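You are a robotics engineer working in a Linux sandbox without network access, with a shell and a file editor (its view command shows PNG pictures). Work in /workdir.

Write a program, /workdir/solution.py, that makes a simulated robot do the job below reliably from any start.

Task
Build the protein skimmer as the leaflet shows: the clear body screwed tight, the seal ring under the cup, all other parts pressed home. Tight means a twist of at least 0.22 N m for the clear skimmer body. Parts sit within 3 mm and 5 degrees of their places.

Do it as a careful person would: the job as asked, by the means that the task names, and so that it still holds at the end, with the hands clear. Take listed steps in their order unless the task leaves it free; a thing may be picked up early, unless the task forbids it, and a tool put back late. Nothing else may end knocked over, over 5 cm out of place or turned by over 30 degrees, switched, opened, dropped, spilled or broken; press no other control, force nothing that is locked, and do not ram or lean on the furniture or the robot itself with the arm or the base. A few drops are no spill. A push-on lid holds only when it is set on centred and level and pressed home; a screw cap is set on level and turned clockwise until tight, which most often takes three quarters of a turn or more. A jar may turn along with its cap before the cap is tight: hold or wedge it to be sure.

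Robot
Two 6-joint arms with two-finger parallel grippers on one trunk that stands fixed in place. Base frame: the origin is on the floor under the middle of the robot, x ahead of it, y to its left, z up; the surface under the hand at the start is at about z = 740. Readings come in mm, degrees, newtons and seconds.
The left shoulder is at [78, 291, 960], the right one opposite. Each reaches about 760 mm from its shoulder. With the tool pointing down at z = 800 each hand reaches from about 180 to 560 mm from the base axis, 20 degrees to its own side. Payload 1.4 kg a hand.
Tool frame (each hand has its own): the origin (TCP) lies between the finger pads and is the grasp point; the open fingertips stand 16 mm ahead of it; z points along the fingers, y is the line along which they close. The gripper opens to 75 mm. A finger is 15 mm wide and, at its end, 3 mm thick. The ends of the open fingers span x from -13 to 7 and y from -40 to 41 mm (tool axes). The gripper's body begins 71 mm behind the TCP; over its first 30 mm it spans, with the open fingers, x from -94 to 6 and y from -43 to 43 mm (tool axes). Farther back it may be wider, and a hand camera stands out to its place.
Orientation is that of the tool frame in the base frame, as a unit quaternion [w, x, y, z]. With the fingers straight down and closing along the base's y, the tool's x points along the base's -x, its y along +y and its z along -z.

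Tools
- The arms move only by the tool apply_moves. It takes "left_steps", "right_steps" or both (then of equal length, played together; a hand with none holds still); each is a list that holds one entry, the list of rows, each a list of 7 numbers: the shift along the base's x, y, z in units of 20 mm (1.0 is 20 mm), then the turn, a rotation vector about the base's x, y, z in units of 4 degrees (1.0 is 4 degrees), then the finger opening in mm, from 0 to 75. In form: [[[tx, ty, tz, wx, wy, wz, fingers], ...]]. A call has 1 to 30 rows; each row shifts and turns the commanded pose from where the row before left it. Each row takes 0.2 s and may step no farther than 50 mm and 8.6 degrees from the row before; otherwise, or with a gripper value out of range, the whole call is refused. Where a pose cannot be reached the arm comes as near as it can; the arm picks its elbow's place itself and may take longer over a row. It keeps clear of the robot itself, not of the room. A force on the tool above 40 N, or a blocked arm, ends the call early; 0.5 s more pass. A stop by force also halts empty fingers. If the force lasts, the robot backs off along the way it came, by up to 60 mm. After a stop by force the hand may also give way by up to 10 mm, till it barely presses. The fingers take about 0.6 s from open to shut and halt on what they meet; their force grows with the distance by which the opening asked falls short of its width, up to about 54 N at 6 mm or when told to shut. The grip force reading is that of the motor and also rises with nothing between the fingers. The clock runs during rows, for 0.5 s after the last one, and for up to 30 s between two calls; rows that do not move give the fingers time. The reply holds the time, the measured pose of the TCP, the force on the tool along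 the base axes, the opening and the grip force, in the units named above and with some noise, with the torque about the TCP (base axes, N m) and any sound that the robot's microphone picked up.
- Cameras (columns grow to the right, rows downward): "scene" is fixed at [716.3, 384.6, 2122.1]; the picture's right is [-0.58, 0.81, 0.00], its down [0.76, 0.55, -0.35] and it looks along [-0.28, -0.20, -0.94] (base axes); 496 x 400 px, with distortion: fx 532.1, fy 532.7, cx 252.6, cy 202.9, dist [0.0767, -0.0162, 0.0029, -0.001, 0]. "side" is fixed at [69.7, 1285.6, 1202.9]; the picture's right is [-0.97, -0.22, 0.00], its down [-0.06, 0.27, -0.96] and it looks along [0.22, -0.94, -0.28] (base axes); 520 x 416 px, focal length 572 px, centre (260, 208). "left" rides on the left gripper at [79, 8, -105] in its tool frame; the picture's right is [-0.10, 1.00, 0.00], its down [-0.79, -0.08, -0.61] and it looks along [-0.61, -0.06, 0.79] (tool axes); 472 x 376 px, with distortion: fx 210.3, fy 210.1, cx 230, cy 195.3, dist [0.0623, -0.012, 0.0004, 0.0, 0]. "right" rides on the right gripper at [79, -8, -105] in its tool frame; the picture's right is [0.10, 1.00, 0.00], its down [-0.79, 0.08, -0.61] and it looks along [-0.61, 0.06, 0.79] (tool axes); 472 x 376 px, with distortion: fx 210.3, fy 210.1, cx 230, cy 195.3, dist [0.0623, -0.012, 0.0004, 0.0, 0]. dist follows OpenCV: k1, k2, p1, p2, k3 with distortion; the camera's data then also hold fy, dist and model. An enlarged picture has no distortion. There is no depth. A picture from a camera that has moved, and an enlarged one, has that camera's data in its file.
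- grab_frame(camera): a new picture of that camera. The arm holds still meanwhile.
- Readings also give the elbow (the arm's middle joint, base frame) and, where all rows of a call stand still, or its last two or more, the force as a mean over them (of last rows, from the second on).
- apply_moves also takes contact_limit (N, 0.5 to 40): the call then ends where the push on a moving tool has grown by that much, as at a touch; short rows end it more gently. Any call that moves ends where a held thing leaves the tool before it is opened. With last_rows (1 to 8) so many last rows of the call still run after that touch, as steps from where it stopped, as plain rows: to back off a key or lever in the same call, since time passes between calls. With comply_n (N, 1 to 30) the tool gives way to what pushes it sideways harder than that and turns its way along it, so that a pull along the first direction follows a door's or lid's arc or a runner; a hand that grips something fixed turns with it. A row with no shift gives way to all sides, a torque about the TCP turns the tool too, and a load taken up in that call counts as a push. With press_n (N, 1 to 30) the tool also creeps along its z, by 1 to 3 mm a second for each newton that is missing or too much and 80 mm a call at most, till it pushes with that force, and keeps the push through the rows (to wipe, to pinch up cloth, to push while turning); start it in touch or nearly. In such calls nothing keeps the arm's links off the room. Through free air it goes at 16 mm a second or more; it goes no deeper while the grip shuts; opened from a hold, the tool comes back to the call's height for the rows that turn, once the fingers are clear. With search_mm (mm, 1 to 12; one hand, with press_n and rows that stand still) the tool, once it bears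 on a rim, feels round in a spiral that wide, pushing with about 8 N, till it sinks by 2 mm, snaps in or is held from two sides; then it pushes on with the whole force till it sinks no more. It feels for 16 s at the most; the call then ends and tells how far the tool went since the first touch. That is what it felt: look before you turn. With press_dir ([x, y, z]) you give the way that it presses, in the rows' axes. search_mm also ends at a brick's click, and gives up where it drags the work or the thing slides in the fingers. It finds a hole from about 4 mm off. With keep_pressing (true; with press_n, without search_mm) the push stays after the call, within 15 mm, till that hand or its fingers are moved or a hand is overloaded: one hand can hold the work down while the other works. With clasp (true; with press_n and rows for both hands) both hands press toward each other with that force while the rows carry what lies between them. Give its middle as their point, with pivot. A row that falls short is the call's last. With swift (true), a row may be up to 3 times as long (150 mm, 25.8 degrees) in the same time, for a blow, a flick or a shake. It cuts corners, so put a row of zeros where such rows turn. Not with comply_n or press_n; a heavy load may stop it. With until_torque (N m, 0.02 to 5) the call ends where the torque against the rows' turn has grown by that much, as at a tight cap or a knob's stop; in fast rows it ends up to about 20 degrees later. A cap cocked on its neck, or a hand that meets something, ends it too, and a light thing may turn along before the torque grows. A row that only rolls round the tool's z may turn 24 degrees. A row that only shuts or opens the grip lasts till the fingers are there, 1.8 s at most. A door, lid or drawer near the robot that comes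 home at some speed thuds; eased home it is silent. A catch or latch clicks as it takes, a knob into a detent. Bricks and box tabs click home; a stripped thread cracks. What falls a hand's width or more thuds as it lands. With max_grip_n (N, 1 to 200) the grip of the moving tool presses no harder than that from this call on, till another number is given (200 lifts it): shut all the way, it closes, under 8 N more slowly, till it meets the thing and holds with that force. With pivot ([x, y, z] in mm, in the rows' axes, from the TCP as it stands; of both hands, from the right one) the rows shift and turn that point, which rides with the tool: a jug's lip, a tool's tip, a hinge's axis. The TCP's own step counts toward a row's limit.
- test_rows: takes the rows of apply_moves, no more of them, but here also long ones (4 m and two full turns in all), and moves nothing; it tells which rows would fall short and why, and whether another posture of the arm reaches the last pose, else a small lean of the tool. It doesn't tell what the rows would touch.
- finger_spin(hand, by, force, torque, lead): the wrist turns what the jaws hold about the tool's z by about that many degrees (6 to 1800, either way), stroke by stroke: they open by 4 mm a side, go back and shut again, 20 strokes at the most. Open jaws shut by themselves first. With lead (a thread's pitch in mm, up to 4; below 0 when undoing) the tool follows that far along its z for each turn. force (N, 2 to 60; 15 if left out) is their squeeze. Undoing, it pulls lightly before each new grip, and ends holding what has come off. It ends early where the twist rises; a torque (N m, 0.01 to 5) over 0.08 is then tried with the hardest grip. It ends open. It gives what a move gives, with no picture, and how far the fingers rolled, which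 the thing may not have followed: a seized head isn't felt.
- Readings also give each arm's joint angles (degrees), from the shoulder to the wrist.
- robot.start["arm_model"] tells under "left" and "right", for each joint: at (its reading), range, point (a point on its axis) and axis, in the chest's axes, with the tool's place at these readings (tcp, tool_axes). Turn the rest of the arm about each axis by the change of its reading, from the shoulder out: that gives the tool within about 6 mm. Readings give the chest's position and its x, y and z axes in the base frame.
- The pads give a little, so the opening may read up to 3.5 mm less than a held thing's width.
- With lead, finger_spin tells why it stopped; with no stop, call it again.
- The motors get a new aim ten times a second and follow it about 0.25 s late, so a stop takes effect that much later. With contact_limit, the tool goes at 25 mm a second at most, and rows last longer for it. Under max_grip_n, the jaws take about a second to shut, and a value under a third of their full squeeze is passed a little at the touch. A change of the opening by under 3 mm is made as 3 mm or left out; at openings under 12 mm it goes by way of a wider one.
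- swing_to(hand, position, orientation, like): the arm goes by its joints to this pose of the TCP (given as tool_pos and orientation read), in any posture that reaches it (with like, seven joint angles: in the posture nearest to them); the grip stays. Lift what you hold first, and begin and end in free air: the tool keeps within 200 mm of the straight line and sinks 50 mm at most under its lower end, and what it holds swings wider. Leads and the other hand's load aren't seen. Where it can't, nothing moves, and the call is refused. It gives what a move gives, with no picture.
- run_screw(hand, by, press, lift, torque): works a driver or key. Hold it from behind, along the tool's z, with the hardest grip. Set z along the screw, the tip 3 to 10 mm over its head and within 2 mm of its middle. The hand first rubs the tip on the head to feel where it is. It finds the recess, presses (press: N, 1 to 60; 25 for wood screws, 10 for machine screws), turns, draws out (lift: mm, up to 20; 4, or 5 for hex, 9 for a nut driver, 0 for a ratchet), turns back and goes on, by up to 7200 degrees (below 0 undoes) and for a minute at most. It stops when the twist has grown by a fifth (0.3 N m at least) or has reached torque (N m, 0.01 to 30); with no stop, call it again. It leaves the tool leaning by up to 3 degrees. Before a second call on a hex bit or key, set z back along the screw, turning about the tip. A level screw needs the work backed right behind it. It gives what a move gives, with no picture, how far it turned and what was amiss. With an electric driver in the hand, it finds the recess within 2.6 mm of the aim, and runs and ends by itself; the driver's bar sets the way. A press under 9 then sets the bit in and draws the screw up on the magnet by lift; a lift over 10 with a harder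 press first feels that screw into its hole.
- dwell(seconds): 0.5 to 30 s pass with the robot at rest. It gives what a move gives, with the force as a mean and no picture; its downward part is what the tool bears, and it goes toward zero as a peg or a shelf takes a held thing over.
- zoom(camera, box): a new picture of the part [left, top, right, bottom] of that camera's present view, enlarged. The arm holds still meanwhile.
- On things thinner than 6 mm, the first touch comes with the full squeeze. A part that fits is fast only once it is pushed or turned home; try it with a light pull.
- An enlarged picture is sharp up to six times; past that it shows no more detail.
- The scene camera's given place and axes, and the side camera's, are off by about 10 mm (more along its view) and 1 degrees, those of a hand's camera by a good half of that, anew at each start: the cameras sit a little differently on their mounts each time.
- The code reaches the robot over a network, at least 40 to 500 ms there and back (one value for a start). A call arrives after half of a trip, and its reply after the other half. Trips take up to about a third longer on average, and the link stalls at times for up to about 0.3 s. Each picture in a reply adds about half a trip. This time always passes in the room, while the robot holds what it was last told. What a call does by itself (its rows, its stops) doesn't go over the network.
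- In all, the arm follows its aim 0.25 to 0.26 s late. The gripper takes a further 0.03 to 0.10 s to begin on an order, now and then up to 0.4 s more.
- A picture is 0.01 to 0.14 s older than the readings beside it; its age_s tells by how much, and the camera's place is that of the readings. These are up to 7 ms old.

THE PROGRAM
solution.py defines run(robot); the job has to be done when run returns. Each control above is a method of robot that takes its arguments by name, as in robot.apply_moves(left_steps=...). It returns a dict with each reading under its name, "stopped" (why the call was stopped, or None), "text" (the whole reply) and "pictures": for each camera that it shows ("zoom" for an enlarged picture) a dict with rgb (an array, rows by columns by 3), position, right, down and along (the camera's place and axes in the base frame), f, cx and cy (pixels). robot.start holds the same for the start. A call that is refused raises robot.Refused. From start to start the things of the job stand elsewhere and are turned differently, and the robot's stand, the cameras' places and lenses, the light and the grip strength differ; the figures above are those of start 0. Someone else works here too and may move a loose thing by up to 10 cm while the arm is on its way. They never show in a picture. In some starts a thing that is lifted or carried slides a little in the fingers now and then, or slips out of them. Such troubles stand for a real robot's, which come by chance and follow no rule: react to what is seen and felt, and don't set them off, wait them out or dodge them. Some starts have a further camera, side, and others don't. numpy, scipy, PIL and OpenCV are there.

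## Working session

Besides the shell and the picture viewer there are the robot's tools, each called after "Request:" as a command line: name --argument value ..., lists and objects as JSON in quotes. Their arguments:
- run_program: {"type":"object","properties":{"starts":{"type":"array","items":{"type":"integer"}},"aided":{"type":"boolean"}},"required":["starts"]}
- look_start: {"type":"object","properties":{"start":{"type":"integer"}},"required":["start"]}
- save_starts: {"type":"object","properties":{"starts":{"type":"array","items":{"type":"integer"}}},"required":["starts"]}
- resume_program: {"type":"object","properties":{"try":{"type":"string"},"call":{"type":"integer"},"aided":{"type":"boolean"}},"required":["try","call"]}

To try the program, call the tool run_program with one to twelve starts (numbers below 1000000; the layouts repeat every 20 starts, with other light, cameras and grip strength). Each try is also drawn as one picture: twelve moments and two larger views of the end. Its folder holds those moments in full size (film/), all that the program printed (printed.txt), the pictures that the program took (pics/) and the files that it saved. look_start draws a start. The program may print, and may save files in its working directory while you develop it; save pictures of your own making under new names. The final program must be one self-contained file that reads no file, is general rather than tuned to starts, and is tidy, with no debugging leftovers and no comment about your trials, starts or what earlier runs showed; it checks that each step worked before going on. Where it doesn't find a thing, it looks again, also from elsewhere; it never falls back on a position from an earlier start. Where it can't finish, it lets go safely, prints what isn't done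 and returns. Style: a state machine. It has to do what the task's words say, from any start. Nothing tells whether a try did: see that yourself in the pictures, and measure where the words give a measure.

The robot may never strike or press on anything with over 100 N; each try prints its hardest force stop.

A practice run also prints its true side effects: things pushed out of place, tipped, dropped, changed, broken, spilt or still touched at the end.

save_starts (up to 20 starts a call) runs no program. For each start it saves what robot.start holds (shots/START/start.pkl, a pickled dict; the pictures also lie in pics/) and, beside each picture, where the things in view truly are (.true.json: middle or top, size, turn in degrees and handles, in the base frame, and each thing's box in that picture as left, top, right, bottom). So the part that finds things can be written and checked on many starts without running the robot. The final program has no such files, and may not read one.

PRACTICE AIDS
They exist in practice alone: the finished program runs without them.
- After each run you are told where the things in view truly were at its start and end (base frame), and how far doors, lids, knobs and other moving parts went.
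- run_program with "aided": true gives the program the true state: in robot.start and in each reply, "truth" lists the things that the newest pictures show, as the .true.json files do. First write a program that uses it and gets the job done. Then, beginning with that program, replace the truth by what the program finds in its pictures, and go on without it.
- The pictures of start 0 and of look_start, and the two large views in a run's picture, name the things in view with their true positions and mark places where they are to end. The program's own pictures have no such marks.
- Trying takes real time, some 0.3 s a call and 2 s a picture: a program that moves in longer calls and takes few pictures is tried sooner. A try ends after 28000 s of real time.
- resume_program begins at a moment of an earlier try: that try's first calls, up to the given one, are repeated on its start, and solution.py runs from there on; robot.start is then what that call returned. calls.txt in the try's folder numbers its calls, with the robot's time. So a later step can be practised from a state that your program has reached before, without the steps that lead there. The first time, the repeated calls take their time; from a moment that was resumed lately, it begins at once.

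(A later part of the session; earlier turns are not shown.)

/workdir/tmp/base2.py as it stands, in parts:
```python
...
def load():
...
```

```bash
cd /workdir && cat src/c_shapes.py src/d_vision.py exp/dev.py exp/common.py
```

```text
# ------------------------------------------------------------------ the parts
# Each round part has its origin in the middle of the end that goes down, and z along its axis.

PUMP_X, DRAIN_X = -66.0, 68.1
RING_X, TUBE_X = -30.0, 52.0

SHAPES = {
    "base": [
        box(WHITE, (-92, -50, 0), (92, 50, 10), 2.4),
        Lathe(WHITE, [(0, 10), (39.2, 10), (39.2, 31.5), (33.6, 31.5), (33.6, 41.7), (32.3, 43), (29.9, 43),
                      (29.9, 32), (10, 32), (10, 45.8), (5, 45.8), (5, 58.6), (3.6, 60), (0, 60)]),
        Lathe(WHITE, [(0, 10), (14, 10), (14, 42), (11.5, 42), (10.2, 40.6), (10.2, 26), (0, 26)],
              pose((DRAIN_X, 0, 0))),
        Lathe(WHITE, [(0, 34), (10, 34), (10, 55), (0, 55)], pose((0, 0, 21)) @ spin(1, 90 * DEG), fitted=False),
        box(BLACK, (-90, -24.9, 9.8), (-42.3, 24.9, 47.9), 4.4),
        Lathe(GREY, [(0, 48), (9, 48), (9, 66), (5.7, 66), (4.5, 64.7), (4.5, 49), (0, 49)], pose((PUMP_X, 0, 0)))],
    "holder": [
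        box(WOOD, (-75, -38, 0), (75, 38, 10)),
        box(WOOD, (-63, 9, 10), (3, 14.5, 19), fitted=False),
        box(WOOD, (-63, -14.5, 10), (3, -9, 19), fitted=False),
        Lathe(WOOD, [(5.3, 10), (11.7, 10), (11.7, 28), (5.3, 28)], pose((TUBE_X, 0, 0)))],
    "plate": [Lathe(RED, [(5.3, 0), (27, 0), (28, 1.2), (28, 4), (9, 4), (9, 20), (5.3, 20)])],
    "body": [
        Lathe(WHITE, [(34.3, 0), (39, 0), (39, 12.7), (34.3, 12.7)]),
        Lathe(WHITE, [(19, 112), (24.5, 112), (24.5, 117), (19, 117)]),
        Lathe(CLEAR, [(0, 12.7), (37.3, 12.7), (37.3, 42), (19.1, 100), (18.3, 112), (18.3, 135), (0, 135)])],
    "ring": [Lathe(BLACK, [(22 + 2.1 * math.sin(a), 2 - 2.1 * math.cos(a))
                           for a in np.arange(22.5, 360, 45) * DEG])],
    "cup": [
        Lathe(RED, [(18.6, 0), (24.1, 0), (24.1, 14.5), (18.6, 14.5)]),
        Lathe(MILKY, [(0, 14.5), (29.5, 14.5), (29.5, 61.6), (26.45, 61.6), (26.45, 17.5), (0, 17.5)])],
    "lid": [Lathe(RED, [(0, 0), (25.6, 0), (25.6, 6.6), (29.5, 6.6), (29.5, 9.3), (6.5, 9.3), (6.5, 26), (0, 26)])],
    "pipe": [Lathe(GREY, [(7.5, 0), (10, 0), (10, 115), (7.5, 115)])],
    "knob": [Lathe(RED, [(10.3, 0.6), (14, 0.6), (14, 25.3), (12.5, 26.8), (0, 26.8), (0, 16), (10.3, 16)])],
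    "tube": [Lathe(BLUE, [(2, 0), (3.9, 0), (3.9, 100), (2, 100)])],
    "muffler": [
        Lathe(WHITE, [(4.3, 14), (4.3, 1.2), (5.5, 0), (11.5, 0), (13, 1.5), (13, 38.1), (0, 38.1), (0, 14)]),
        Lathe(BLACK, [(0, 38.1), (13, 38.1), (13, 40.6), (11.6, 42), (0, 42)])],
}


def finger_shape(opening):
    shape = [box(FINGER, (-94, -48, -101), (6, 48, -66), fitted=False)]
    for sign in (1, -1):
        tip, knee, root, rail = ([(x, sign * (opening / 2 + y), z) for x in xs for y in ys] for z, xs, ys in (
            (16, (-5, 6.5), (0.15, 2.6)), (-11, (-28, 6.5), (0.3, 6.9)),
            (-50, (-60, 6.5), (2.7, 22)), (-68, (-94, 6.5), (2.7, 23.5))))
        shape += [Block(FINGER, tip + knee, rounded=True), Block(FINGER, knee + root, rounded=True),
                  Block(FINGER, root + rail, fitted=False)]
    return shape
# ------------------------------------------------------------------ pictures and edge fitting

# Colours as multiples of the table's red, green and blue.
COLOURS = np.array([(1, 1, 1), (1, 1, 1), (2.35, 1.7, 1.25), (2.1, 0.36, 0.26), (0.45, 0.33, 0.25),
                    (0.85, 0.68, 0.56), (2.2, 1.3, 0.65), (0.35, 0.62, 1.05), (1.2, 1.12, 1.03),
                    (1.28, 1.17, 1.1), (0.5, 0.37, 0.28)])
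LIGHTNESS = unit(vec(1, 0.6, 0.3))


def shaded(colour, up):
    """The look of faces whose normals point upward by so much."""
    depth = np.where(colour == MILKY, 0.1, 0.32)
    return COLOURS[colour] * (1 - depth * (1 - np.maximum(up, -0.4)))[:, None]


def table_colour(rgb):
    """The usual colour of the bluish pixels."""
    pixels = cv2.blur(rgb, (5, 5))[::4, ::4].reshape(-1, 3).astype(float) + 1
    blueness = pixels[:, 2] / pixels[:, 0]
    usable = (pixels[:, 2] > 35) & (pixels[:, 2] < 1.7 * pixels[:, 1])
    chosen = usable & (blueness > 0.85 * np.percentile(blueness[usable], 90)) if usable.any() else ~usable
    return np.median(pixels[chosen], 0)


class View:
    """A picture as from a pinhole camera at pose T, in multiples of the table's colour."""

    def __init__(self, picture, table=None):
        rgb = np.ascontiguousarray(picture["rgb"])
        self.f, self.centre = picture["f"], vec(picture["cx"], picture["cy"])
        if picture.get("dist") is not None:
            K = np.array([[self.f, 0, self.centre[0]], [0, self.f, self.centre[1]], [0, 0, 1]])
            lens = K.copy()
            lens[1, 1] = picture.get("fy", self.f)
            maps = cv2.initUndistortRectifyMap(lens, np.asarray(picture["dist"], float), None, K,
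                                               rgb.shape[1::-1], cv2.CV_32FC1)
            rgb = cv2.remap(rgb, *maps, cv2.INTER_LINEAR, borderMode=cv2.BORDER_REPLICATE)
        u, _, v = np.linalg.svd(np.column_stack([picture["right"], picture["down"], picture["along"]]))
        self.T = pose(picture["position"], u @ v)
        self.rgb = rgb
        self.size = vec(*rgb.shape[1::-1])
        self.table = table_colour(rgb) if table is None else table
        self.image = (rgb / self.table).astype(np.float32)
        self.blurred = {}

    @property
    def origin(self):
        return self.T[:3, 3]

    def project(self, points):
        p = at(inv(self.T), points)
        return self.centre + self.f * p[..., :2] / np.maximum(p[..., 2:], 1.0)

    def rays(self, pixels):
        p = (np.asarray(pixels, float) - self.centre) / self.f
        return unit(np.concatenate([p, np.ones_like(p[..., :1])], -1)) @ self.T[:3, :3].T

    def on_level(self, pixels, z):
        rays = self.rays(pixels)
        return self.origin + rays * (z - self.origin[2]) / np.minimum(rays[..., 2:], -1e-3)

    def shows(self, pixels, margin=2):
        return ((pixels >= margin) & (pixels <= self.size - 1 - margin)).all(-1)

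    def sample(self, pixels, blur):
        if blur not in self.blurred:
            self.blurred[blur] = cv2.GaussianBlur(self.image, (0, 0), blur)
        return cv2.remap(self.blurred[blur], pixels.astype(np.float32), None, cv2.INTER_LINEAR,
                         borderMode=cv2.BORDER_REPLICATE)


class Outline:
    """The edges of one thing that a view should show, and the change of colour across each."""

    def __init__(self, view, thing, world, spacing=5.0, side=1.5):
        self.view, self.thing = view, thing
        eye = view.origin
        spacing *= norm(thing.origin - eye) / view.f
        parts = [(at(T, p), t @ T[:3, :3].T, np.full(len(p), solid.colour))
                 for solid in thing.shape if solid.fitted for T in [thing.T @ solid.place]
                 for p, t in solid.edges(at(inv(T), eye), spacing)]
        points, tangents, colours = (np.concatenate(c) for c in zip(*parts))
        pixels = view.project(points)
        along = view.project(points + tangents * 0.1) - pixels
        distance = np.linalg.norm(points - eye, axis=1)
        keep = view.shows(pixels) & (np.linalg.norm(along, axis=1) * distance > 0.025 * view.f)
        keep[keep] = cast(world, eye, view.rays(pixels[keep]))[0] > distance[keep] - 0.6
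        points, pixels, colours = points[keep], pixels[keep], colours[keep]
        normals = unit(along[keep])[:, ::-1] * vec(-1, 1)
        (_, c0, up0), (_, c1, up1) = (cast(world, eye, view.rays(pixels + s * normals)) for s in (-side, side))
        a, b = shaded(c0, up0), shaded(c1, up1)
        spread = 0.06 * (a[:, :, None] * a[:, None] + b[:, :, None] * b[:, None]) + 0.03 * np.eye(3)
        probe = unit(np.linalg.solve(spread, (b - a)[:, :, None])[:, :, 0])
        faint = np.isin(c0, (MILKY, BLUE_TOP)) & np.isin(c1, (MILKY, BLUE_TOP))
        probe[faint] = np.sign(b - a)[faint, :1] * LIGHTNESS
        contrast = (probe * (b - a)).sum(1)
        clear = colours == CLEAR
        unsigned = clear | (c0 == UNKNOWN) | (c1 == UNKNOWN)
        probe[unsigned] = LIGHTNESS
        contrast[unsigned] = np.where(clear[unsigned], 0.2, 0.5)
        own = np.where(clear, c0 == c1, (c0 == colours) | (c1 == colours))
        keep = own & (contrast > 0.11) & (((c0 != FINGER) & (c1 != FINGER)) | (colours == FINGER))
        self.local = at(inv(thing.T), points[keep])
        self.normals, self.probe, self.contrast = normals[keep], probe[keep], contrast[keep]
        self.unsigned = unsigned[keep]
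        self.trust = np.where(unsigned | (c0 == c1), 0.5, 1.0)[keep]

    def __len__(self):
        return len(self.local)

    def points(self):
        return at(self.thing.T, self.local)

    def pixels(self):
        return self.view.project(self.points())

    def steps(self, pixels, blur):
        """How much of the expected step in colour shows at these pixels (one row for each edge point)."""
        across = self.normals[:, None] * blur
        step = self.view.sample(pixels + across, blur) - self.view.sample(pixels - across, blur)
        step = (step * self.probe[:, None]).sum(2) / (0.55 * self.contrast[:, None])
        return np.where(self.unsigned[:, None], np.abs(step), step)

    def scores(self, shifts, blur):
        """How well the outline suits the picture when moved by each of these shifts (0 to 1)."""
        if len(self) < 8:
            return np.zeros(len(shifts))
        steps = np.clip(self.steps(self.pixels()[:, None] + shifts, blur), -0.2, 0.8) / 0.8
        return self.trust @ steps / self.trust.sum()

    def search(self, reach):
        """Finds up to three edges in the picture across from each edge point."""
        pixels = self.pixels()
        offsets = np.arange(-reach - 1, reach + 1.5)
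        line = pixels[:, None] + offsets[:, None] * self.normals[:, None]
        along = self.normals[:, None, ::-1] * vec(1.5, -1.5)
        steps = sum(self.steps(line + k * along, 0.9) for k in (-1, 0, 1)) / 3
        before, middle, after = steps[:, :-2], steps[:, 1:-1], steps[:, 2:]
        peaks = np.where((middle > before) & (middle >= after) & (middle > 0.15), middle, 0)
        where = offsets[1:-1] + 0.5 * (before - after) / np.minimum(before - 2 * middle + after, -1e-6)
        best = np.argsort(-peaks * np.exp(-0.5 * (offsets[1:-1] / reach) ** 2), 1)[:, :3]
        self.strength = np.minimum(np.take_along_axis(peaks, best, 1), 1.0)
        self.found = np.take_along_axis(where, best, 1) + (pixels * self.normals).sum(1)[:, None]

    def misfit(self, slack):
        """Each point's distance from its likeliest edge, and the weight that this deserves."""
        misses = self.found - (self.pixels() * self.normals).sum(1)[:, None]
        weights = self.strength / (1 + (misses / slack) ** 2) ** 2
        best = weights.argmax(1)[:, None]
        return np.take_along_axis(misses, best, 1)[:, 0], np.take_along_axis(weights, best, 1)[:, 0] * self.trust

    def slopes(self):
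        """Change of each point's place along its normal, in pixels, for a shift of that point."""
        p = at(inv(self.view.T), self.points())
        depth = np.c_[self.normals, -(self.normals * p[:, :2]).sum(1) / p[:, 2]]
        return (depth * self.view.f / p[:, 2:]) @ self.view.T[:3, :3].T

    def support(self):
        """The share of the outline that has an edge right on it."""
        if len(self) < 8:
            return 0.0
        misses = self.found - (self.pixels() * self.normals).sum(1)[:, None]
        return float(self.trust @ ((np.abs(misses) < 1.3) & (self.strength > 0.2)).any(1) / self.trust.sum())


class Freedom:
    """Lets some things or views move as one, about a pivot, with given spreads of shift and turn."""

    def __init__(self, members, shift, turn, pivot=None, axes=None):
        self.members = members
        self.pivot = np.array(members[0].origin if pivot is None else pivot)
        self.basis = np.kron(np.eye(2), np.eye(3) if axes is None else axes) \
            * np.r_[np.broadcast_to(shift, 3), np.broadcast_to(turn, 3)]
        self.used = np.zeros(6)
        self.spread = self.basis @ self.basis.T

    def move(self, amount):
        self.used += amount
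        self.displace(self.basis @ amount)

    def displace(self, twist):
        for member in self.members:
            member.T = shifted(turned(member.T, rot(twist[3:]), self.pivot), twist[:3])
        self.pivot = self.pivot + twist[:3]


def fit(pairs, world, freedoms, reaches=(10, 5, 3)):
    """Moves what is free till the outlines of the (view, thing) pairs lie on the pictures' edges."""
    for reach in reaches:
        outlines = [Outline(view, thing, world) for view, thing in pairs]
        seen = [o for o in outlines if len(o) >= 8]
        for outline in seen:
            outline.search(reach)
        for slack in np.geomspace(reach * 0.7, max(0.9, reach * 0.2), 5):
            H = np.eye(6 * len(freedoms))
            g = -np.concatenate([f.used for f in freedoms])
            for outline in seen:
                misses, weights = outline.misfit(slack)
                points, slopes = outline.points(), outline.slopes()
                J = np.hstack([((outline.thing in f.members) - (outline.view in f.members))
                               * np.c_[slopes, cross(points - f.pivot, slopes)] @ f.basis for f in freedoms])
                weights = weights / (1.5 * max(1.0, slack / 2)) ** 2
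                H += J.T @ (J * weights[:, None])
                g += J.T @ (misses * weights)
            for freedom, amount in zip(freedoms, np.linalg.solve(H, g).reshape(-1, 6)):
                freedom.move(amount)
    spread = np.linalg.inv(H)
    for k, freedom in enumerate(freedoms):
        freedom.spread = freedom.basis @ spread[6 * k:6 * k + 6, 6 * k:6 * k + 6] @ freedom.basis.T
    return [outline.support() for outline in outlines]


def best_shift(view, things, world, reach):
    """The shift in pixels, up to `reach`, that lays the things' outlines best on the picture, and its score."""
    stride = max(2, round(reach / 14))
    grid = np.arange(-reach, reach + 1, stride)
    shifts = np.stack(np.meshgrid(grid, grid), -1).reshape(-1, 2).astype(float)
    outlines = [Outline(view, thing, world, spacing=8, side=stride) for thing in things]
    total = max(sum(len(o) for o in outlines), 1)
    scores = sum(o.scores(shifts, float(stride)) * len(o) / total for o in outlines)
    scores = scores * (1 - 0.15 * (shifts ** 2).sum(1) / reach ** 2)
    return shifts[scores.argmax()], float(scores.max())
# offline helpers
import glob, os, json, pickle, time, sys
def tool_axes(f,l): return tool_pose((0,0,0),f,l)[:3,:3]
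for _f in sorted(glob.glob('/workdir/src/[a-y]_*.py')): exec(compile(open(_f).read(),_f,'exec'))
exec(open('/workdir/exp/common.py').read())
def draw(view,things,world=None,scale=2,crop=None):
    world=things if world is None else world
    im=cv2.resize(np.clip(view.rgb*(150/view.table.max()),0,255).astype(np.uint8),None,fx=scale,fy=scale,interpolation=cv2.INTER_CUBIC)
    for t in things:
        o=Outline(view,t,world,spacing=4)
        for p,tr in zip(o.pixels(),o.trust):
            cv2.circle(im,(int(((p[0]+.5)*scale-.5)*16),int(((p[1]+.5)*scale-.5)*16)),14,(0,255,0) if tr==1 else (255,255,0),-1,cv2.LINE_AA,4)
    return im
def sheet(ims,cols,name='/workdir/tmp/a.png'):
    h=max(i.shape[0] for i in ims); w=max(i.shape[1] for i in ims)
    ims=[cv2.copyMakeBorder(i,0,h-i.shape[0],0,w-i.shape[1],0) for i in ims]
    while len(ims)%cols: ims.append(ims[0]*0)
    cv2.imwrite(name,np.vstack([np.hstack(ims[i:i+cols]) for i in range(0,len(ims),cols)])[:,:,::-1])
def aim_view(view,things,world,reach):
    sh,sc=best_shift(view,things,world,reach)
    u=view.project(things[0].origin)
    view.T=turned(view.T,turn_onto(view.rays(u+sh),view.rays(u)),view.origin)
    return sh,sc
def calibrate(make,params,items,iters=3,reaches=(4,3),fixed=(),prior=1.5,verbose=True):
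    """items: (view, thing, extra world, freedom factory); thing.shape is set from make(params)"""
    names=[n for n in params if n not in fixed]; p0=dict(params)
    for it in range(iters):
        shape=make(params); H=np.eye(len(names))/prior**2; g=np.array([(p0[n]-params[n])/prior**2 for n in names]); sup=[]
        alts=[make({**params,n:params[n]+0.02}) for n in names]
        for view,thing,extra,mk in items:
            if hasattr(thing,'w'): shape=make(params,thing.w); alts=[make({**params,n:params[n]+0.02},thing.w) for n in names]
            thing.shape=shape; world=[thing]+extra
            fr=mk(view,thing); sup+=fit([(view,thing)],world,[fr],reaches)
            o=Outline(view,thing,world,spacing=3)
            if len(o)<10: continue
            o.search(reaches[-1]); m,w=o.misfit(1.5); sl=o.slopes(); pts=o.points()
            Jp=np.c_[sl,cross(pts-fr.pivot,sl)]@fr.basis*(1 if thing in fr.members else -1)
            sp=3*norm(thing.origin-view.origin)/view.f
            def allpts(sh):
                return [ (at(T,p),t@T[:3,:3].T) for s in sh if s.fitted for T in [thing.T@s.place] for p,t in s.edges(at(inv(T),view.origin),sp)]
            A=allpts(shape); P=np.vstack([a[0] for a in A])
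            from scipy.spatial import cKDTree
            idx=cKDTree(P).query(pts)[1]; J=[]
            for alt in alts:
                B=allpts(alt)
                if len(B)==len(A) and all(len(a[0])==len(b[0]) for a,b in zip(A,B)): D=np.vstack([b[0] for b in B])[idx]-pts
                else:
                    Q=np.vstack([b[0] for b in B]); D=Q[cKDTree(Q).query(pts)[1]]-pts
                j=(D*sl).sum(1)/0.02
                j[np.abs(j)>3*np.linalg.norm(sl,axis=1)]=0
                J.append(j)
            J=np.array(J).T; w=w/2
            Hpp=Jp.T@(Jp*w[:,None])+np.eye(6); Hps=Jp.T@(J*w[:,None])
            H+=J.T@(J*w[:,None])-Hps.T@np.linalg.solve(Hpp,Hps)
            g+=J.T@(m*w)-Hps.T@np.linalg.solve(Hpp,Jp.T@(m*w)-fr.used)
        d=np.linalg.solve(H,g); sd=np.sqrt(np.diag(np.linalg.inv(H)))
        for n,x in zip(names,d): params[n]=params[n]+float(x)
        if verbose: print('support',np.mean(sup).round(3),np.min(sup).round(3),'step',np.abs(d).max().round(2))
    print({n:round(params[n],2) for n in params}); print('weak',[(n,round(float(s),2)) for n,s in zip(names,sd) if s>0.15])
    for view,thing,*_ in items: thing.shape=make(params,thing.w) if hasattr(thing,'w') else make(params)
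    return params
NAMES={'skimmer base':'base','black seal ring':'ring','red bubble plate':'plate','clear skimmer body':'body','collection cup':'cup','red cup lid':'lid','grey drain pipe':'pipe','red level knob':'knob','blue air tube':'tube','white air muffler':'muffler','skimmer parts holder':'holder'}
def true_pose(t):
    n=NAMES[t['name']]; c=vec(*t['centre']); H=t['size'][2]
    if n in('base','holder'): R=rot(EZ*t['yaw']*DEG)
    elif t['tilt']>45: R=turn_onto(EZ,heading(t['yaw']*DEG)*math.sin(t['tilt']*DEG)+EZ*math.cos(t['tilt']*DEG))
    else: R=np.eye(3)
    T=pose(c-R[:,2]*H/2,R)
    if t['tilt']==0: T[2,3]=t['foot_top_z'][0]
    return T
def true_things(truth): return {NAMES[t['name']]:Thing(SHAPES[NAMES[t['name']]],true_pose(t)) for t in truth if t['name'] in NAMES}
def survey_log(s): return pickle.load(open('/workdir/runs/%s_start%d/log.pkl'%('009' if s<12 else '010',s),'rb'))
def survey_truth(s):
    tr={}
    for p in survey_log(s):
        for t in p['truth'] or []: tr[t['name']]=t
    return tr
import pickle, time
np.set_printoptions(precision=2,suppress=True,linewidth=170)
def read_pose(r,side):
    w,x,y,z=r[side+'_orientation']
    return pose(r[side+'_tool_pos'],Rotation.from_quat([x,y,z,w]).as_matrix())
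class Sim:
    def __init__(s,robot):
        s.robot=robot; s.r=robot.start; s.log=[]
        s.cmd={h:read_pose(s.r,h) for h in ('left','right')}
        s.w={h:75 for h in s.cmd}
        s.truth={t['name']:t for t in robot.start.get('truth',[])}
    def T(s,h): return read_pose(s.r,h)
    def rows(s,h,poses,w=None,**k):
        if w is not None: s.w[h]=w
        rows=[]; c=s.cmd[h]
        for P in poses:
            rows.append([*((P[:3,3]-c[:3,3])/20),*(rotvec(P[:3,:3]@c[:3,:3].T)/DEG/4),s.w[h]]); c=P
        rows=[[float(x) for x in r] for r in rows]
        for i in range(0,len(rows),30):
            s.r=s.robot.apply_moves(**{h+'_steps':[rows[i:i+30]]},**k)
            if s.r['stopped']: print('STOP',s.r['stopped']); break
        s.cmd[h]=c
        return s.r
    def line(s,h,T,step=25,w=None,**k):
        d,a=gap(s.cmd[h],T); n=max(1,int(math.ceil(max(d/step,a/DEG/7))))
        return s.rows(h,[blend(s.cmd[h],T,(i+1)/n) for i in range(n)],w,**k)
    def jmove(s,h,T,w=None,**k):
        q0=joints(h,s.cmd[h]); q1=joints(h,T)
        n=1
        while True:
            ps=[forward(h,q0+(q1-q0)*i/n) for i in range(n+1)]
            if all(gap(a,b)[0]<40 and gap(a,b)[1]<8*DEG for a,b in zip(ps,ps[1:])): break
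            n+=1
        return s.rows(h,ps[1:],w,**k)
    def shot(s,cam,box=None,tag=''):
        r=s.robot.grab_frame(camera=cam) if box is None else s.robot.zoom(camera=cam,box=[int(round(b)) for b in box])
        p=dict(r['pictures'][cam if box is None else 'zoom'])
        p.update(cam=cam,tag=tag,reading={k:v for k,v in s.r.items() if k not in('pictures','text')},cmd={h:c.copy() for h,c in s.cmd.items()},truth=r.get('truth'))
        s.log.append(p); return p
    def save(s): pickle.dump(s.log,open('log.pkl','wb'))
```

```bash
cd /workdir && cat exp/e5.py exp/e3.py exp/e4.py tmp/kin4.py tmp/leaf2.py && ls runs runs/009_start0 && python3 -c "
import pickle
r=pickle.load(open('shots/0/start.pkl','rb'))
for k,v in r.items():
    if k=='pictures': print(k,{c:{kk:(vv if kk!='rgb' else vv.shape) for kk,vv in p.items()} for c,p in v.items()})
    elif k=='text': pass
    else: print(k,v)
"
```

```text
def run(robot):
    s=Sim(robot)
    for h,sg in (('left',1),('right',-1)):
        s.jmove(h,tool_pose((150,520*sg,1020),-15*sg*DEG,22*DEG))
    p=s.shot('scene',tag='full'); H,W=p['rgb'].shape[:2]
    C=pose(p['position'],np.column_stack([p['right'],p['down'],p['along']]))
    for x in (320,600):
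        for y in (-470,-160,150,460):
            c=at(inv(C),(x,y,760)); u=p['cx']+p['f']*c[0]/c[2]; v=p['cy']+p['f']*c[1]/c[2]; r=p['f']*235/c[2]
            s.shot('scene',[max(0,u-r),max(0,v-r),min(W,u+r),min(H,v+r)],'tile')
    for h in ('left','right'):
        s.shot(h,tag='full'); s.shot(h,[110,110,350,300],'finger')
    s.save()
OFF={'left':vec(0.17,-0.67,1.48,-1.57,-2.02,6.06)*DEG,'right':vec(-1.36,2.56,-2.84,5.02,-0.4,0.79)*DEG}
def cmd_for(h,T): return forward(h,joints(h,T)-OFF[h])
def run(robot):
    s=Sim(robot)
    for h in ('left','right'):
        s.jmove(h,pose((480,430 if h=='left' else -450,960),tool_axes(0,10*DEG)))
        s.shot(h,tag='full')
        for w in (75,45,16,0):
            s.line(h,s.cmd[h],w=w); s.shot(h,[110,110,350,300],'finger')
        s.line(h,s.cmd[h],w=75)
    h='left'
    s.jmove(h,pose((330,450,960),tool_axes(0,0)))
    h='right'
    def base():
        s.shot('scene'); t=[t for t in s.log[-1]['truth'] if t['name']=='skimmer base'][0]; print(t); return standing(*t['centre'][:2],yaw=t['yaw']*DEG)
    B=base(); G=pose(at(B,(-66,0,38)),tool_axes(azimuth(B[:3,0]),0))
    s.jmove(h,cmd_for(h,shifted(G,EZ*90))); s.line(h,s.cmd[h]); B=base(); G=pose(at(B,(-66,0,38)),tool_axes(azimuth(B[:3,0]),0))
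    s.line(h,cmd_for(h,shifted(G,EZ*50)))
    s.line(h,cmd_for(h,shifted(G,EZ*4)),step=10); s.shot(h,tag='pre')
    r=s.line(h,s.cmd[h],w=0); print(r['text'])
    s.line(h,shifted(s.cmd[h],EZ*40),step=10); r=robot.dwell(seconds=1); print(r['text']); base()
    B2=standing(360,-130,yaw=85*DEG); G2=B2@inv(B)@G
    s.line(h,cmd_for(h,shifted(G2,EZ*40)),step=15); base()
    r=s.line(h,cmd_for(h,shifted(G2,EZ*0)),step=8); print(r['text'])
    s.line(h,s.cmd[h],w=75); s.line(h,shifted(s.cmd[h],EZ*120)); base()
    s.save()
def run(robot):
    s=Sim(robot); h='left'; rec=[]
    def show(tag):
        q=joints(h,s.T(h)); qc=joints(h,s.cmd[h]); r=s.r
        print('%-8s t %.1f'%(tag,r['time_s']),'dp',s.T(h)[:3,3]-s.cmd[h][:3,3],'z %.1f'%s.T(h)[2,3],'e',(qc-q)/DEG,'F',r[h+'_ft_force'],r[h+'_ft_torque'],r['stopped'] or '')
        rec.append((tag,q,qc,r[h+'_ft_force'],r[h+'_ft_torque']))
    T=pose((400,330,820),tool_axes(0,10*DEG))
    s.jmove(h,shifted(T,EZ*80),w=0); s.line(h,T); show('arrive')
    for d in (0.5,1,3):
        s.r=robot.dwell(seconds=d); show('dwell')
    for k in range(6): s.line(h,shifted(s.cmd[h],-EZ*0.7)); show('down.7')
    for k in range(8): s.line(h,shifted(s.cmd[h],EZ*1.5)); show('up1.5')
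    for sg in (1,-1,1,-1):
        q=joints(h,s.cmd[h]); s.rows(h,[forward(h,q+sg*vec(1,1,1,-1,1,1)*DEG*k) for k in (1,2,3)]); show('j%+d'%sg)
        for k in range(3):
            q=joints(h,s.cmd[h]); s.rows(h,[forward(h,q+sg*vec(1,1,1,-1,1,1)*DEG*.15)]); show(' more')
    s.line(h,pose((400,330,785),tool_axes(0,10*DEG))); show('above')
    c=s.cmd[h].copy()
    s.line(h,shifted(c,-EZ*50),step=2,contact_limit=4); print(s.r['text']); s.cmd[h]=s.T(h); show('touch')
    s.r=robot.dwell(seconds=1); show('dwell')
    s.line(h,s.cmd[h]); show('zero')
    s.line(h,shifted(s.cmd[h],EZ*20)); show('up20')
    def dither():
        q=joints(h,s.cmd[h]); s.rows(h,[forward(h,q+a*vec(.4,1.1,.9,.8,.6,.5)*DEG) for a in [1.3,-1.1,.9,-.7,.5,-.3,0]]); show('dither')
    dither()
    s.r=robot.swing_to(hand=h,position=[400,330,785],orientation=list(np.roll(Rotation.from_matrix(c[:3,:3]).as_quat(),1))); s.cmd[h]=c.copy(); show('swing'); dither()
    for k in range(12):
        s.line(h,shifted(s.cmd[h],-EZ*5)); show('push')
        if s.r[h+'_ft_force'][2]>25 or s.r['stopped']: break
    s.line(h,c); show('back'); dither()
    s.line(h,shifted(c,-EZ*22)); show('near')
    s.line(h,s.cmd[h],press_n=20,press_dir=[0,0,-1]); print(s.r['text']); show('press1')
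    s.rows(h,[s.cmd[h]]*10,press_n=20,press_dir=[0,0,-1]); print(s.r['text']); show('press10')
    s.r=robot.dwell(seconds=1); show('dwell')
    s.line(h,shifted(s.cmd[h],EZ*30)); show('up30'); dither()
    pickle.dump(rec,open('rec.pkl','wb'))
exec(open('/workdir/exp/dev.py').read())
from scipy.optimize import least_squares
D=pickle.load(open('tmp/kin5.pkl','rb')); D4=pickle.load(open('tmp/kin4.pkl','rb'))
def grav(h,q):
    T,pts,ax=chain(h,q)
    masses=[((pts[1]+pts[2])/2,1.2,1),((pts[2]+pts[3])/2,1.0,2),(pts[4],0.5,3),(at(T,vec(-40,0,-100)),0.8,5)]
    return np.array([sum(ax[j]@cross(c-pts[j],-EZ*9.81*m)/1000 for c,m,last in masses if j<=last) for j in range(6)])
TERMS=dict(off=(6,5),cam=(6,[15,15,15,.6,.6,.6]),sag=(6,1),play=(6,1),fr=(6,1),gain=(6,2),shift=(3,30),tilt=(3,1),link=(6,15),sin=(12,1.5),twist=(6,1))
for h in ('right','left'):
    d=[x for x in D if x[0]==h and np.sqrt(np.diag(x[5]))[:3].max()<1.5 and np.sqrt(np.diag(x[5]))[3:].max()<.3*DEG]+[x for x in D4 if x[0]==h][1:]
    qs=[joints(h,read_pose(x[3],h)) for x in d]; qc=[joints(h,x[4][h]) for x in d]
    C=[inv(read_pose(x[3],h))@x[2] for x in d]
    G=[grav(h,q) for q in qs]
    print(h,len(d))
    for use in (['shift'],['shift','tilt'],['link'],['shift','link'],['shift','tilt','link'],['shift','tilt','sag'],['shift','tilt','link','sag'],['shift','tilt','link','sag','fr'],['shift','tilt','link','sag','gain'],['shift','tilt','link','sag','twist']):
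        names=['off','cam']+use; idx={}; n=0
        for k in names: idx[k]=slice(n,n+TERMS[k][0]); n+=TERMS[k][0]
        pri=np.concatenate([np.broadcast_to(TERMS[k][1],TERMS[k][0]) for k in names])
        def res(p,raw=False):
            out=[]; P={k:p[idx[k]] for k in names}
            for x,q,c,g,qq in zip(d,qs,C,G,qc):
                dq=P['off'].copy()
                if 'sag' in P: dq+=P['sag']*g
                if 'fr' in P: dq+=P['fr']*np.tanh((q-qq)/(0.2*DEG))
                if 'gain' in P: dq+=P['gain']*(q-vec(0,.5,1.5,.7,0,0))
                T,pts,ax=chain(h,q+dq*DEG)
                T=T@pose(P['cam'][:3],rot(P['cam'][3:]*DEG))@c
                if 'link' in P:
                    l=P['link']; T=shifted(T,l[0]*unit(pts[1]-pts[0])+l[1]*ax[1]+l[2]*unit(pts[2]-pts[1])+l[3]*unit(pts[3]-pts[2])+l[4]*unit(pts[4]-pts[3])+l[5]*cross(ax[4],ax[5]))
                if 'twist' in P:
                    l=P['twist']*DEG
                    for k,(a,b,c_) in enumerate([(pts[1],cross(ax[0],ax[1]),0),(pts[2],unit(pts[2]-pts[1]),0),(pts[3],unit(pts[3]-pts[2]),0),(pts[4],cross(ax[3],ax[4]),0),(pts[4],cross(ax[4],ax[5]),0),(pts[2],cross(ax[1],unit(pts[2]-pts[1])),0)]): T=turned(T,rot(b*l[k]),a)
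                if 'tilt' in P: T=turned(T,rot(P['tilt']*DEG),SHOULDER[h])
                if 'shift' in P: T=shifted(T,P['shift'])
                X=x[1]; e=np.r_[X[:3,3]-T[:3,3],rotvec(X[:3,:3]@T[:3,:3].T)]
                if raw: tc=inv(c); out.append(np.r_[(X@tc)[:3,3]-(T@tc)[:3,3],e[3:]/DEG]); continue
                S=np.diag([.5]*3+[.15*DEG]*3)**2+(x[5]*2 if len(x)>5 and np.shape(x[5])==(6,6) else np.diag([.7]*3+[.2*DEG]*3)**2)
                out+=list(np.linalg.solve(np.linalg.cholesky(S),e))
            return np.array(out) if raw else np.r_[out,p/pri]
        r=least_squares(res,np.zeros(n),loss='soft_l1',max_nfev=12)
        e=res(r.x,True); print(use,'cost %.0f'%r.cost,'mad',1.48*np.median(np.abs(e),0))
        print('      ',*[f'{k} {r.x[idx[k]].round(1)}' for k in names])
exec(open('/workdir/exp/dev.py').read())
LF={4:(840,59,-80),6:(721,171,-94),9:(693,-136,-95),10:(691,-23,-105),16:(696,-196,-97)}
def m_bar(p): return [box(BLACK,(p['x0'],-p['y'],p['z0']),(p['x1'],p['y'],p['z1']))]
def m_leaf(p): return [Block(WHITE,[(x,y,z) for x in(-p['w'],p['w']) for y,z in ((p['y0'],0),(p['y0'],2),(p['y1'],p['h']),(p['y1']+2,p['h']-1))]),box(WHITE,(-p['w2'],p['y0']+2,0),(p['w2'],p['y2'],2))]
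B=dict(x0=-100,x1=140,y=400,z0=843,z1=893); P=dict(w=210,w2=210,y0=-96,y1=44,h=265,y2=96)
ib=[];il=[]
for s,cam in ((10,'side'),(9,'side'),(16,'side'),(10,'scene'),(9,'scene'),(6,'side'),(16,'scene'),(6,'scene'),(4,'scene')):
    p=survey_log(s)[0] if cam=='scene' else pickle.load(open(f'shots/{s}/start.pkl','rb'))['pictures'][cam]
    v=View(p); TH=true_things(survey_truth(s).values()); W=list(TH.values())
    aim_view(v,W,W,20); fit([(v,t) for t in W],W,[Freedom([v],10,DEG)],(6,3))
    x,y,a=LF[s]
    ib.append((v,Thing(m_bar(B),np.eye(4)),[],lambda v,t:Freedom([t],2,.1*DEG,pivot=vec(0,0,880))))
    il.append((v,Thing(m_leaf(P),standing(x,y,yaw=a*DEG)),[],lambda v,t:Freedom([t],(1,1,.1),(.01*DEG,.01*DEG,.3*DEG))))
calibrate(m_bar,B,ib,6,(8,5),prior=20,verbose=False); calibrate(m_leaf,P,il,6,(6,4),prior=10,verbose=False)
sheet([draw(a[0],[a[1],b[1]],scale=1) for a,b in zip(ib,il)][:6],3)
runs:
002_start4
003_start4
004_start4
005_start4
006_start4
007_start4
008_start4
009_start0
009_start1
009_start10
009_start11
009_start2
009_start3
009_start4
009_start5
009_start6
009_start7
009_start8
009_start9
010_start12
010_start13
010_start14
010_start15
010_start16
010_start17
010_start18
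010_start19

runs/009_start0:
calls.txt
film
film.png
log.pkl
pics
printed.txt
solution.py
stopped None
time_s 0.0
left_tool_pos [291.8, 163.8, 1005.0]
left_orientation [0.004, 0.002, 1.0, 0.002]
left_ft_force [-1.0, -0.2, 0.8]
left_ft_torque [0.0, 0.0, 0.02]
left_width 75.1
left_grasp_force 0.1
left_joint angles [26.5, 7.8, 0.0, 90.6, 81.4, 90.4, 26.3]
left_elbow [110.0, 275.0, 1221.9]
right_tool_pos [268.4, -51.3, 969.7]
right_orientation [0.002, -0.002, 1.0, -0.001]
right_ft_force [-0.6, -0.4, -0.6]
right_ft_torque [0.02, 0.0, -0.01]
right_width 75.1
right_grasp_force 0.0
right_joint angles [44.7, 18.0, 0.0, 86.0, 75.9, 90.2, 44.5]
right_elbow [132.0, -227.9, 1210.9]
chest position [0.0, 0.1, 959.9]
chest axes [[1.0, -0.0002, 0.0], [0.0002, 1.0, 0.0], [0.0, 0.0, 1.0]]
pictures {'scene': {'position': array([ 716.3,  384.6, 2122.1]), 'right': array([-0.583 ,  0.8125,  0.    ]), 'down': array([ 0.7616,  0.5464, -0.3485]), 'along': array([-0.2831, -0.2031, -0.9373]), 'f': 532.1, 'cx': 252.6, 'cy': 202.9, 'fy': 532.7, 'dist': array([ 0.0767, -0.0162,  0.0029, -0.001 ,  0.    ]), 'model': 'radial', 'age_s': 0.099, 'rgb': (400, 496, 3)}, 'right': {'position': array([ 188.5,  -58.9, 1074.2]), 'right': array([-0.0995,  0.995 , -0.0015]), 'down': array([0.7838, 0.0794, 0.6159]), 'along': array([ 0.613 ,  0.0601, -0.7878]), 'f': 210.3, 'cx': 230.0, 'cy': 195.3, 'fy': 210.1, 'dist': array([ 0.0623, -0.012 ,  0.0004,  0.    ,  0.    ]), 'model': 'radial', 'age_s': 0.044, 'rgb': (376, 472, 3)}, 'left': {'position': array([ 211.8,  171.2, 1109.6]), 'right': array([0.1026, 0.9947, 0.0053]), 'down': array([ 0.7821, -0.084 ,  0.6175]), 'along': array([ 0.6147, -0.0592, -0.7866]), 'f': 210.3, 'cx': 230.0, 'cy': 195.3, 'fy': 210.1, 'dist': array([ 0.0623, -0.012 ,  0.0004,  0.    ,  0.    ]),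 'model': 'radial', 'age_s': 0.049, 'rgb': (376, 472, 3)}, 'side': {'position': array([  69.7, 1285.6, 1202.9]), 'right': array([-0.9745, -0.2242,  0.    ]), 'down': array([-0.062 ,  0.2694, -0.961 ]), 'along': array([ 0.2154, -0.9366, -0.2764]), 'f': 571.5, 'cx': 260.0, 'cy': 208.0, 'age_s': 0.123, 'rgb': (416, 520, 3)}}
arm_model {'left': {'at': [26.48, 7.76, 0.0, 90.57, 81.45, 90.38, 26.27], 'range': [[-148.0, 173.0], [-88.0, 118.0], [0.0, 0.0], [2.0, 175.0], [-88.0, 88.0], [2.0, 178.0], [-118.0, 118.0]], 'point': [[60.0, 300.0, -40.9], [77.9, 291.1, 0.0], [77.9, 291.1, 0.0], [109.8, 275.2, 261.6], [334.5, 163.2, 285.5], [370.2, 145.5, 211.6], [335.0, 163.2, 176.2]], 'axis': [[0.0, 0.0, -1.0], [0.4459, 0.8951, 0.0], [0.0, 0.0, 0.0], [0.4459, 0.8951, 0.0], [0.4459, 0.8951, 0.0], [0.8951, -0.4459, 0.0039], [-0.0065, -0.0042, 1.0]], 'slides': [False, False, False, False, False, False, False], 'tcp': [291.9, 164.0, 44.9], 'tool_axes': [[-1.0, 0.0036, -0.0065], [0.0036, 1.0, 0.0042], [0.0065, 0.0042, -1.0]]}, 'right': {'at': [44.71, 18.04, 0.0, 85.97, 75.88, 90.22, 44.5], 'range': [[-148.0, 173.0], [-88.0, 118.0], [0.0, 0.0], [2.0, 175.0], [-88.0, 88.0], [2.0, 178.0], [-118.0, 118.0]], 'point': [[60.0, -300.0, -40.9], [74.2, -285.9, 0.0], [74.2, -285.9, 0.0], [132.3, -228.4, 251.0], [311.6, -51.0, 249.9], [339.8, -23.1, 176.0], [311.8, -50.9, 140.6]], 'axis': [[0.0, 0.0, 1.0], [-0.7035, 0.7107, 0.0], [0.0, 0.0, 0.0], [-0.7035, 0.7107, 0.0], [-0.7035, 0.7107, 0.0], [-0.7107, -0.7035, -0.002], [0.0042, -0.0014, -1.0]], 'slides': [False, False, False, False, False, False, False], 'tcp': [268.4, -51.3, 9.5], 'tool_axes': [[-1.0, -0.0036, -0.0042], [-0.0036, 1.0, -0.0014], [0.0042, -0.0014, -1.0]]}}
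```

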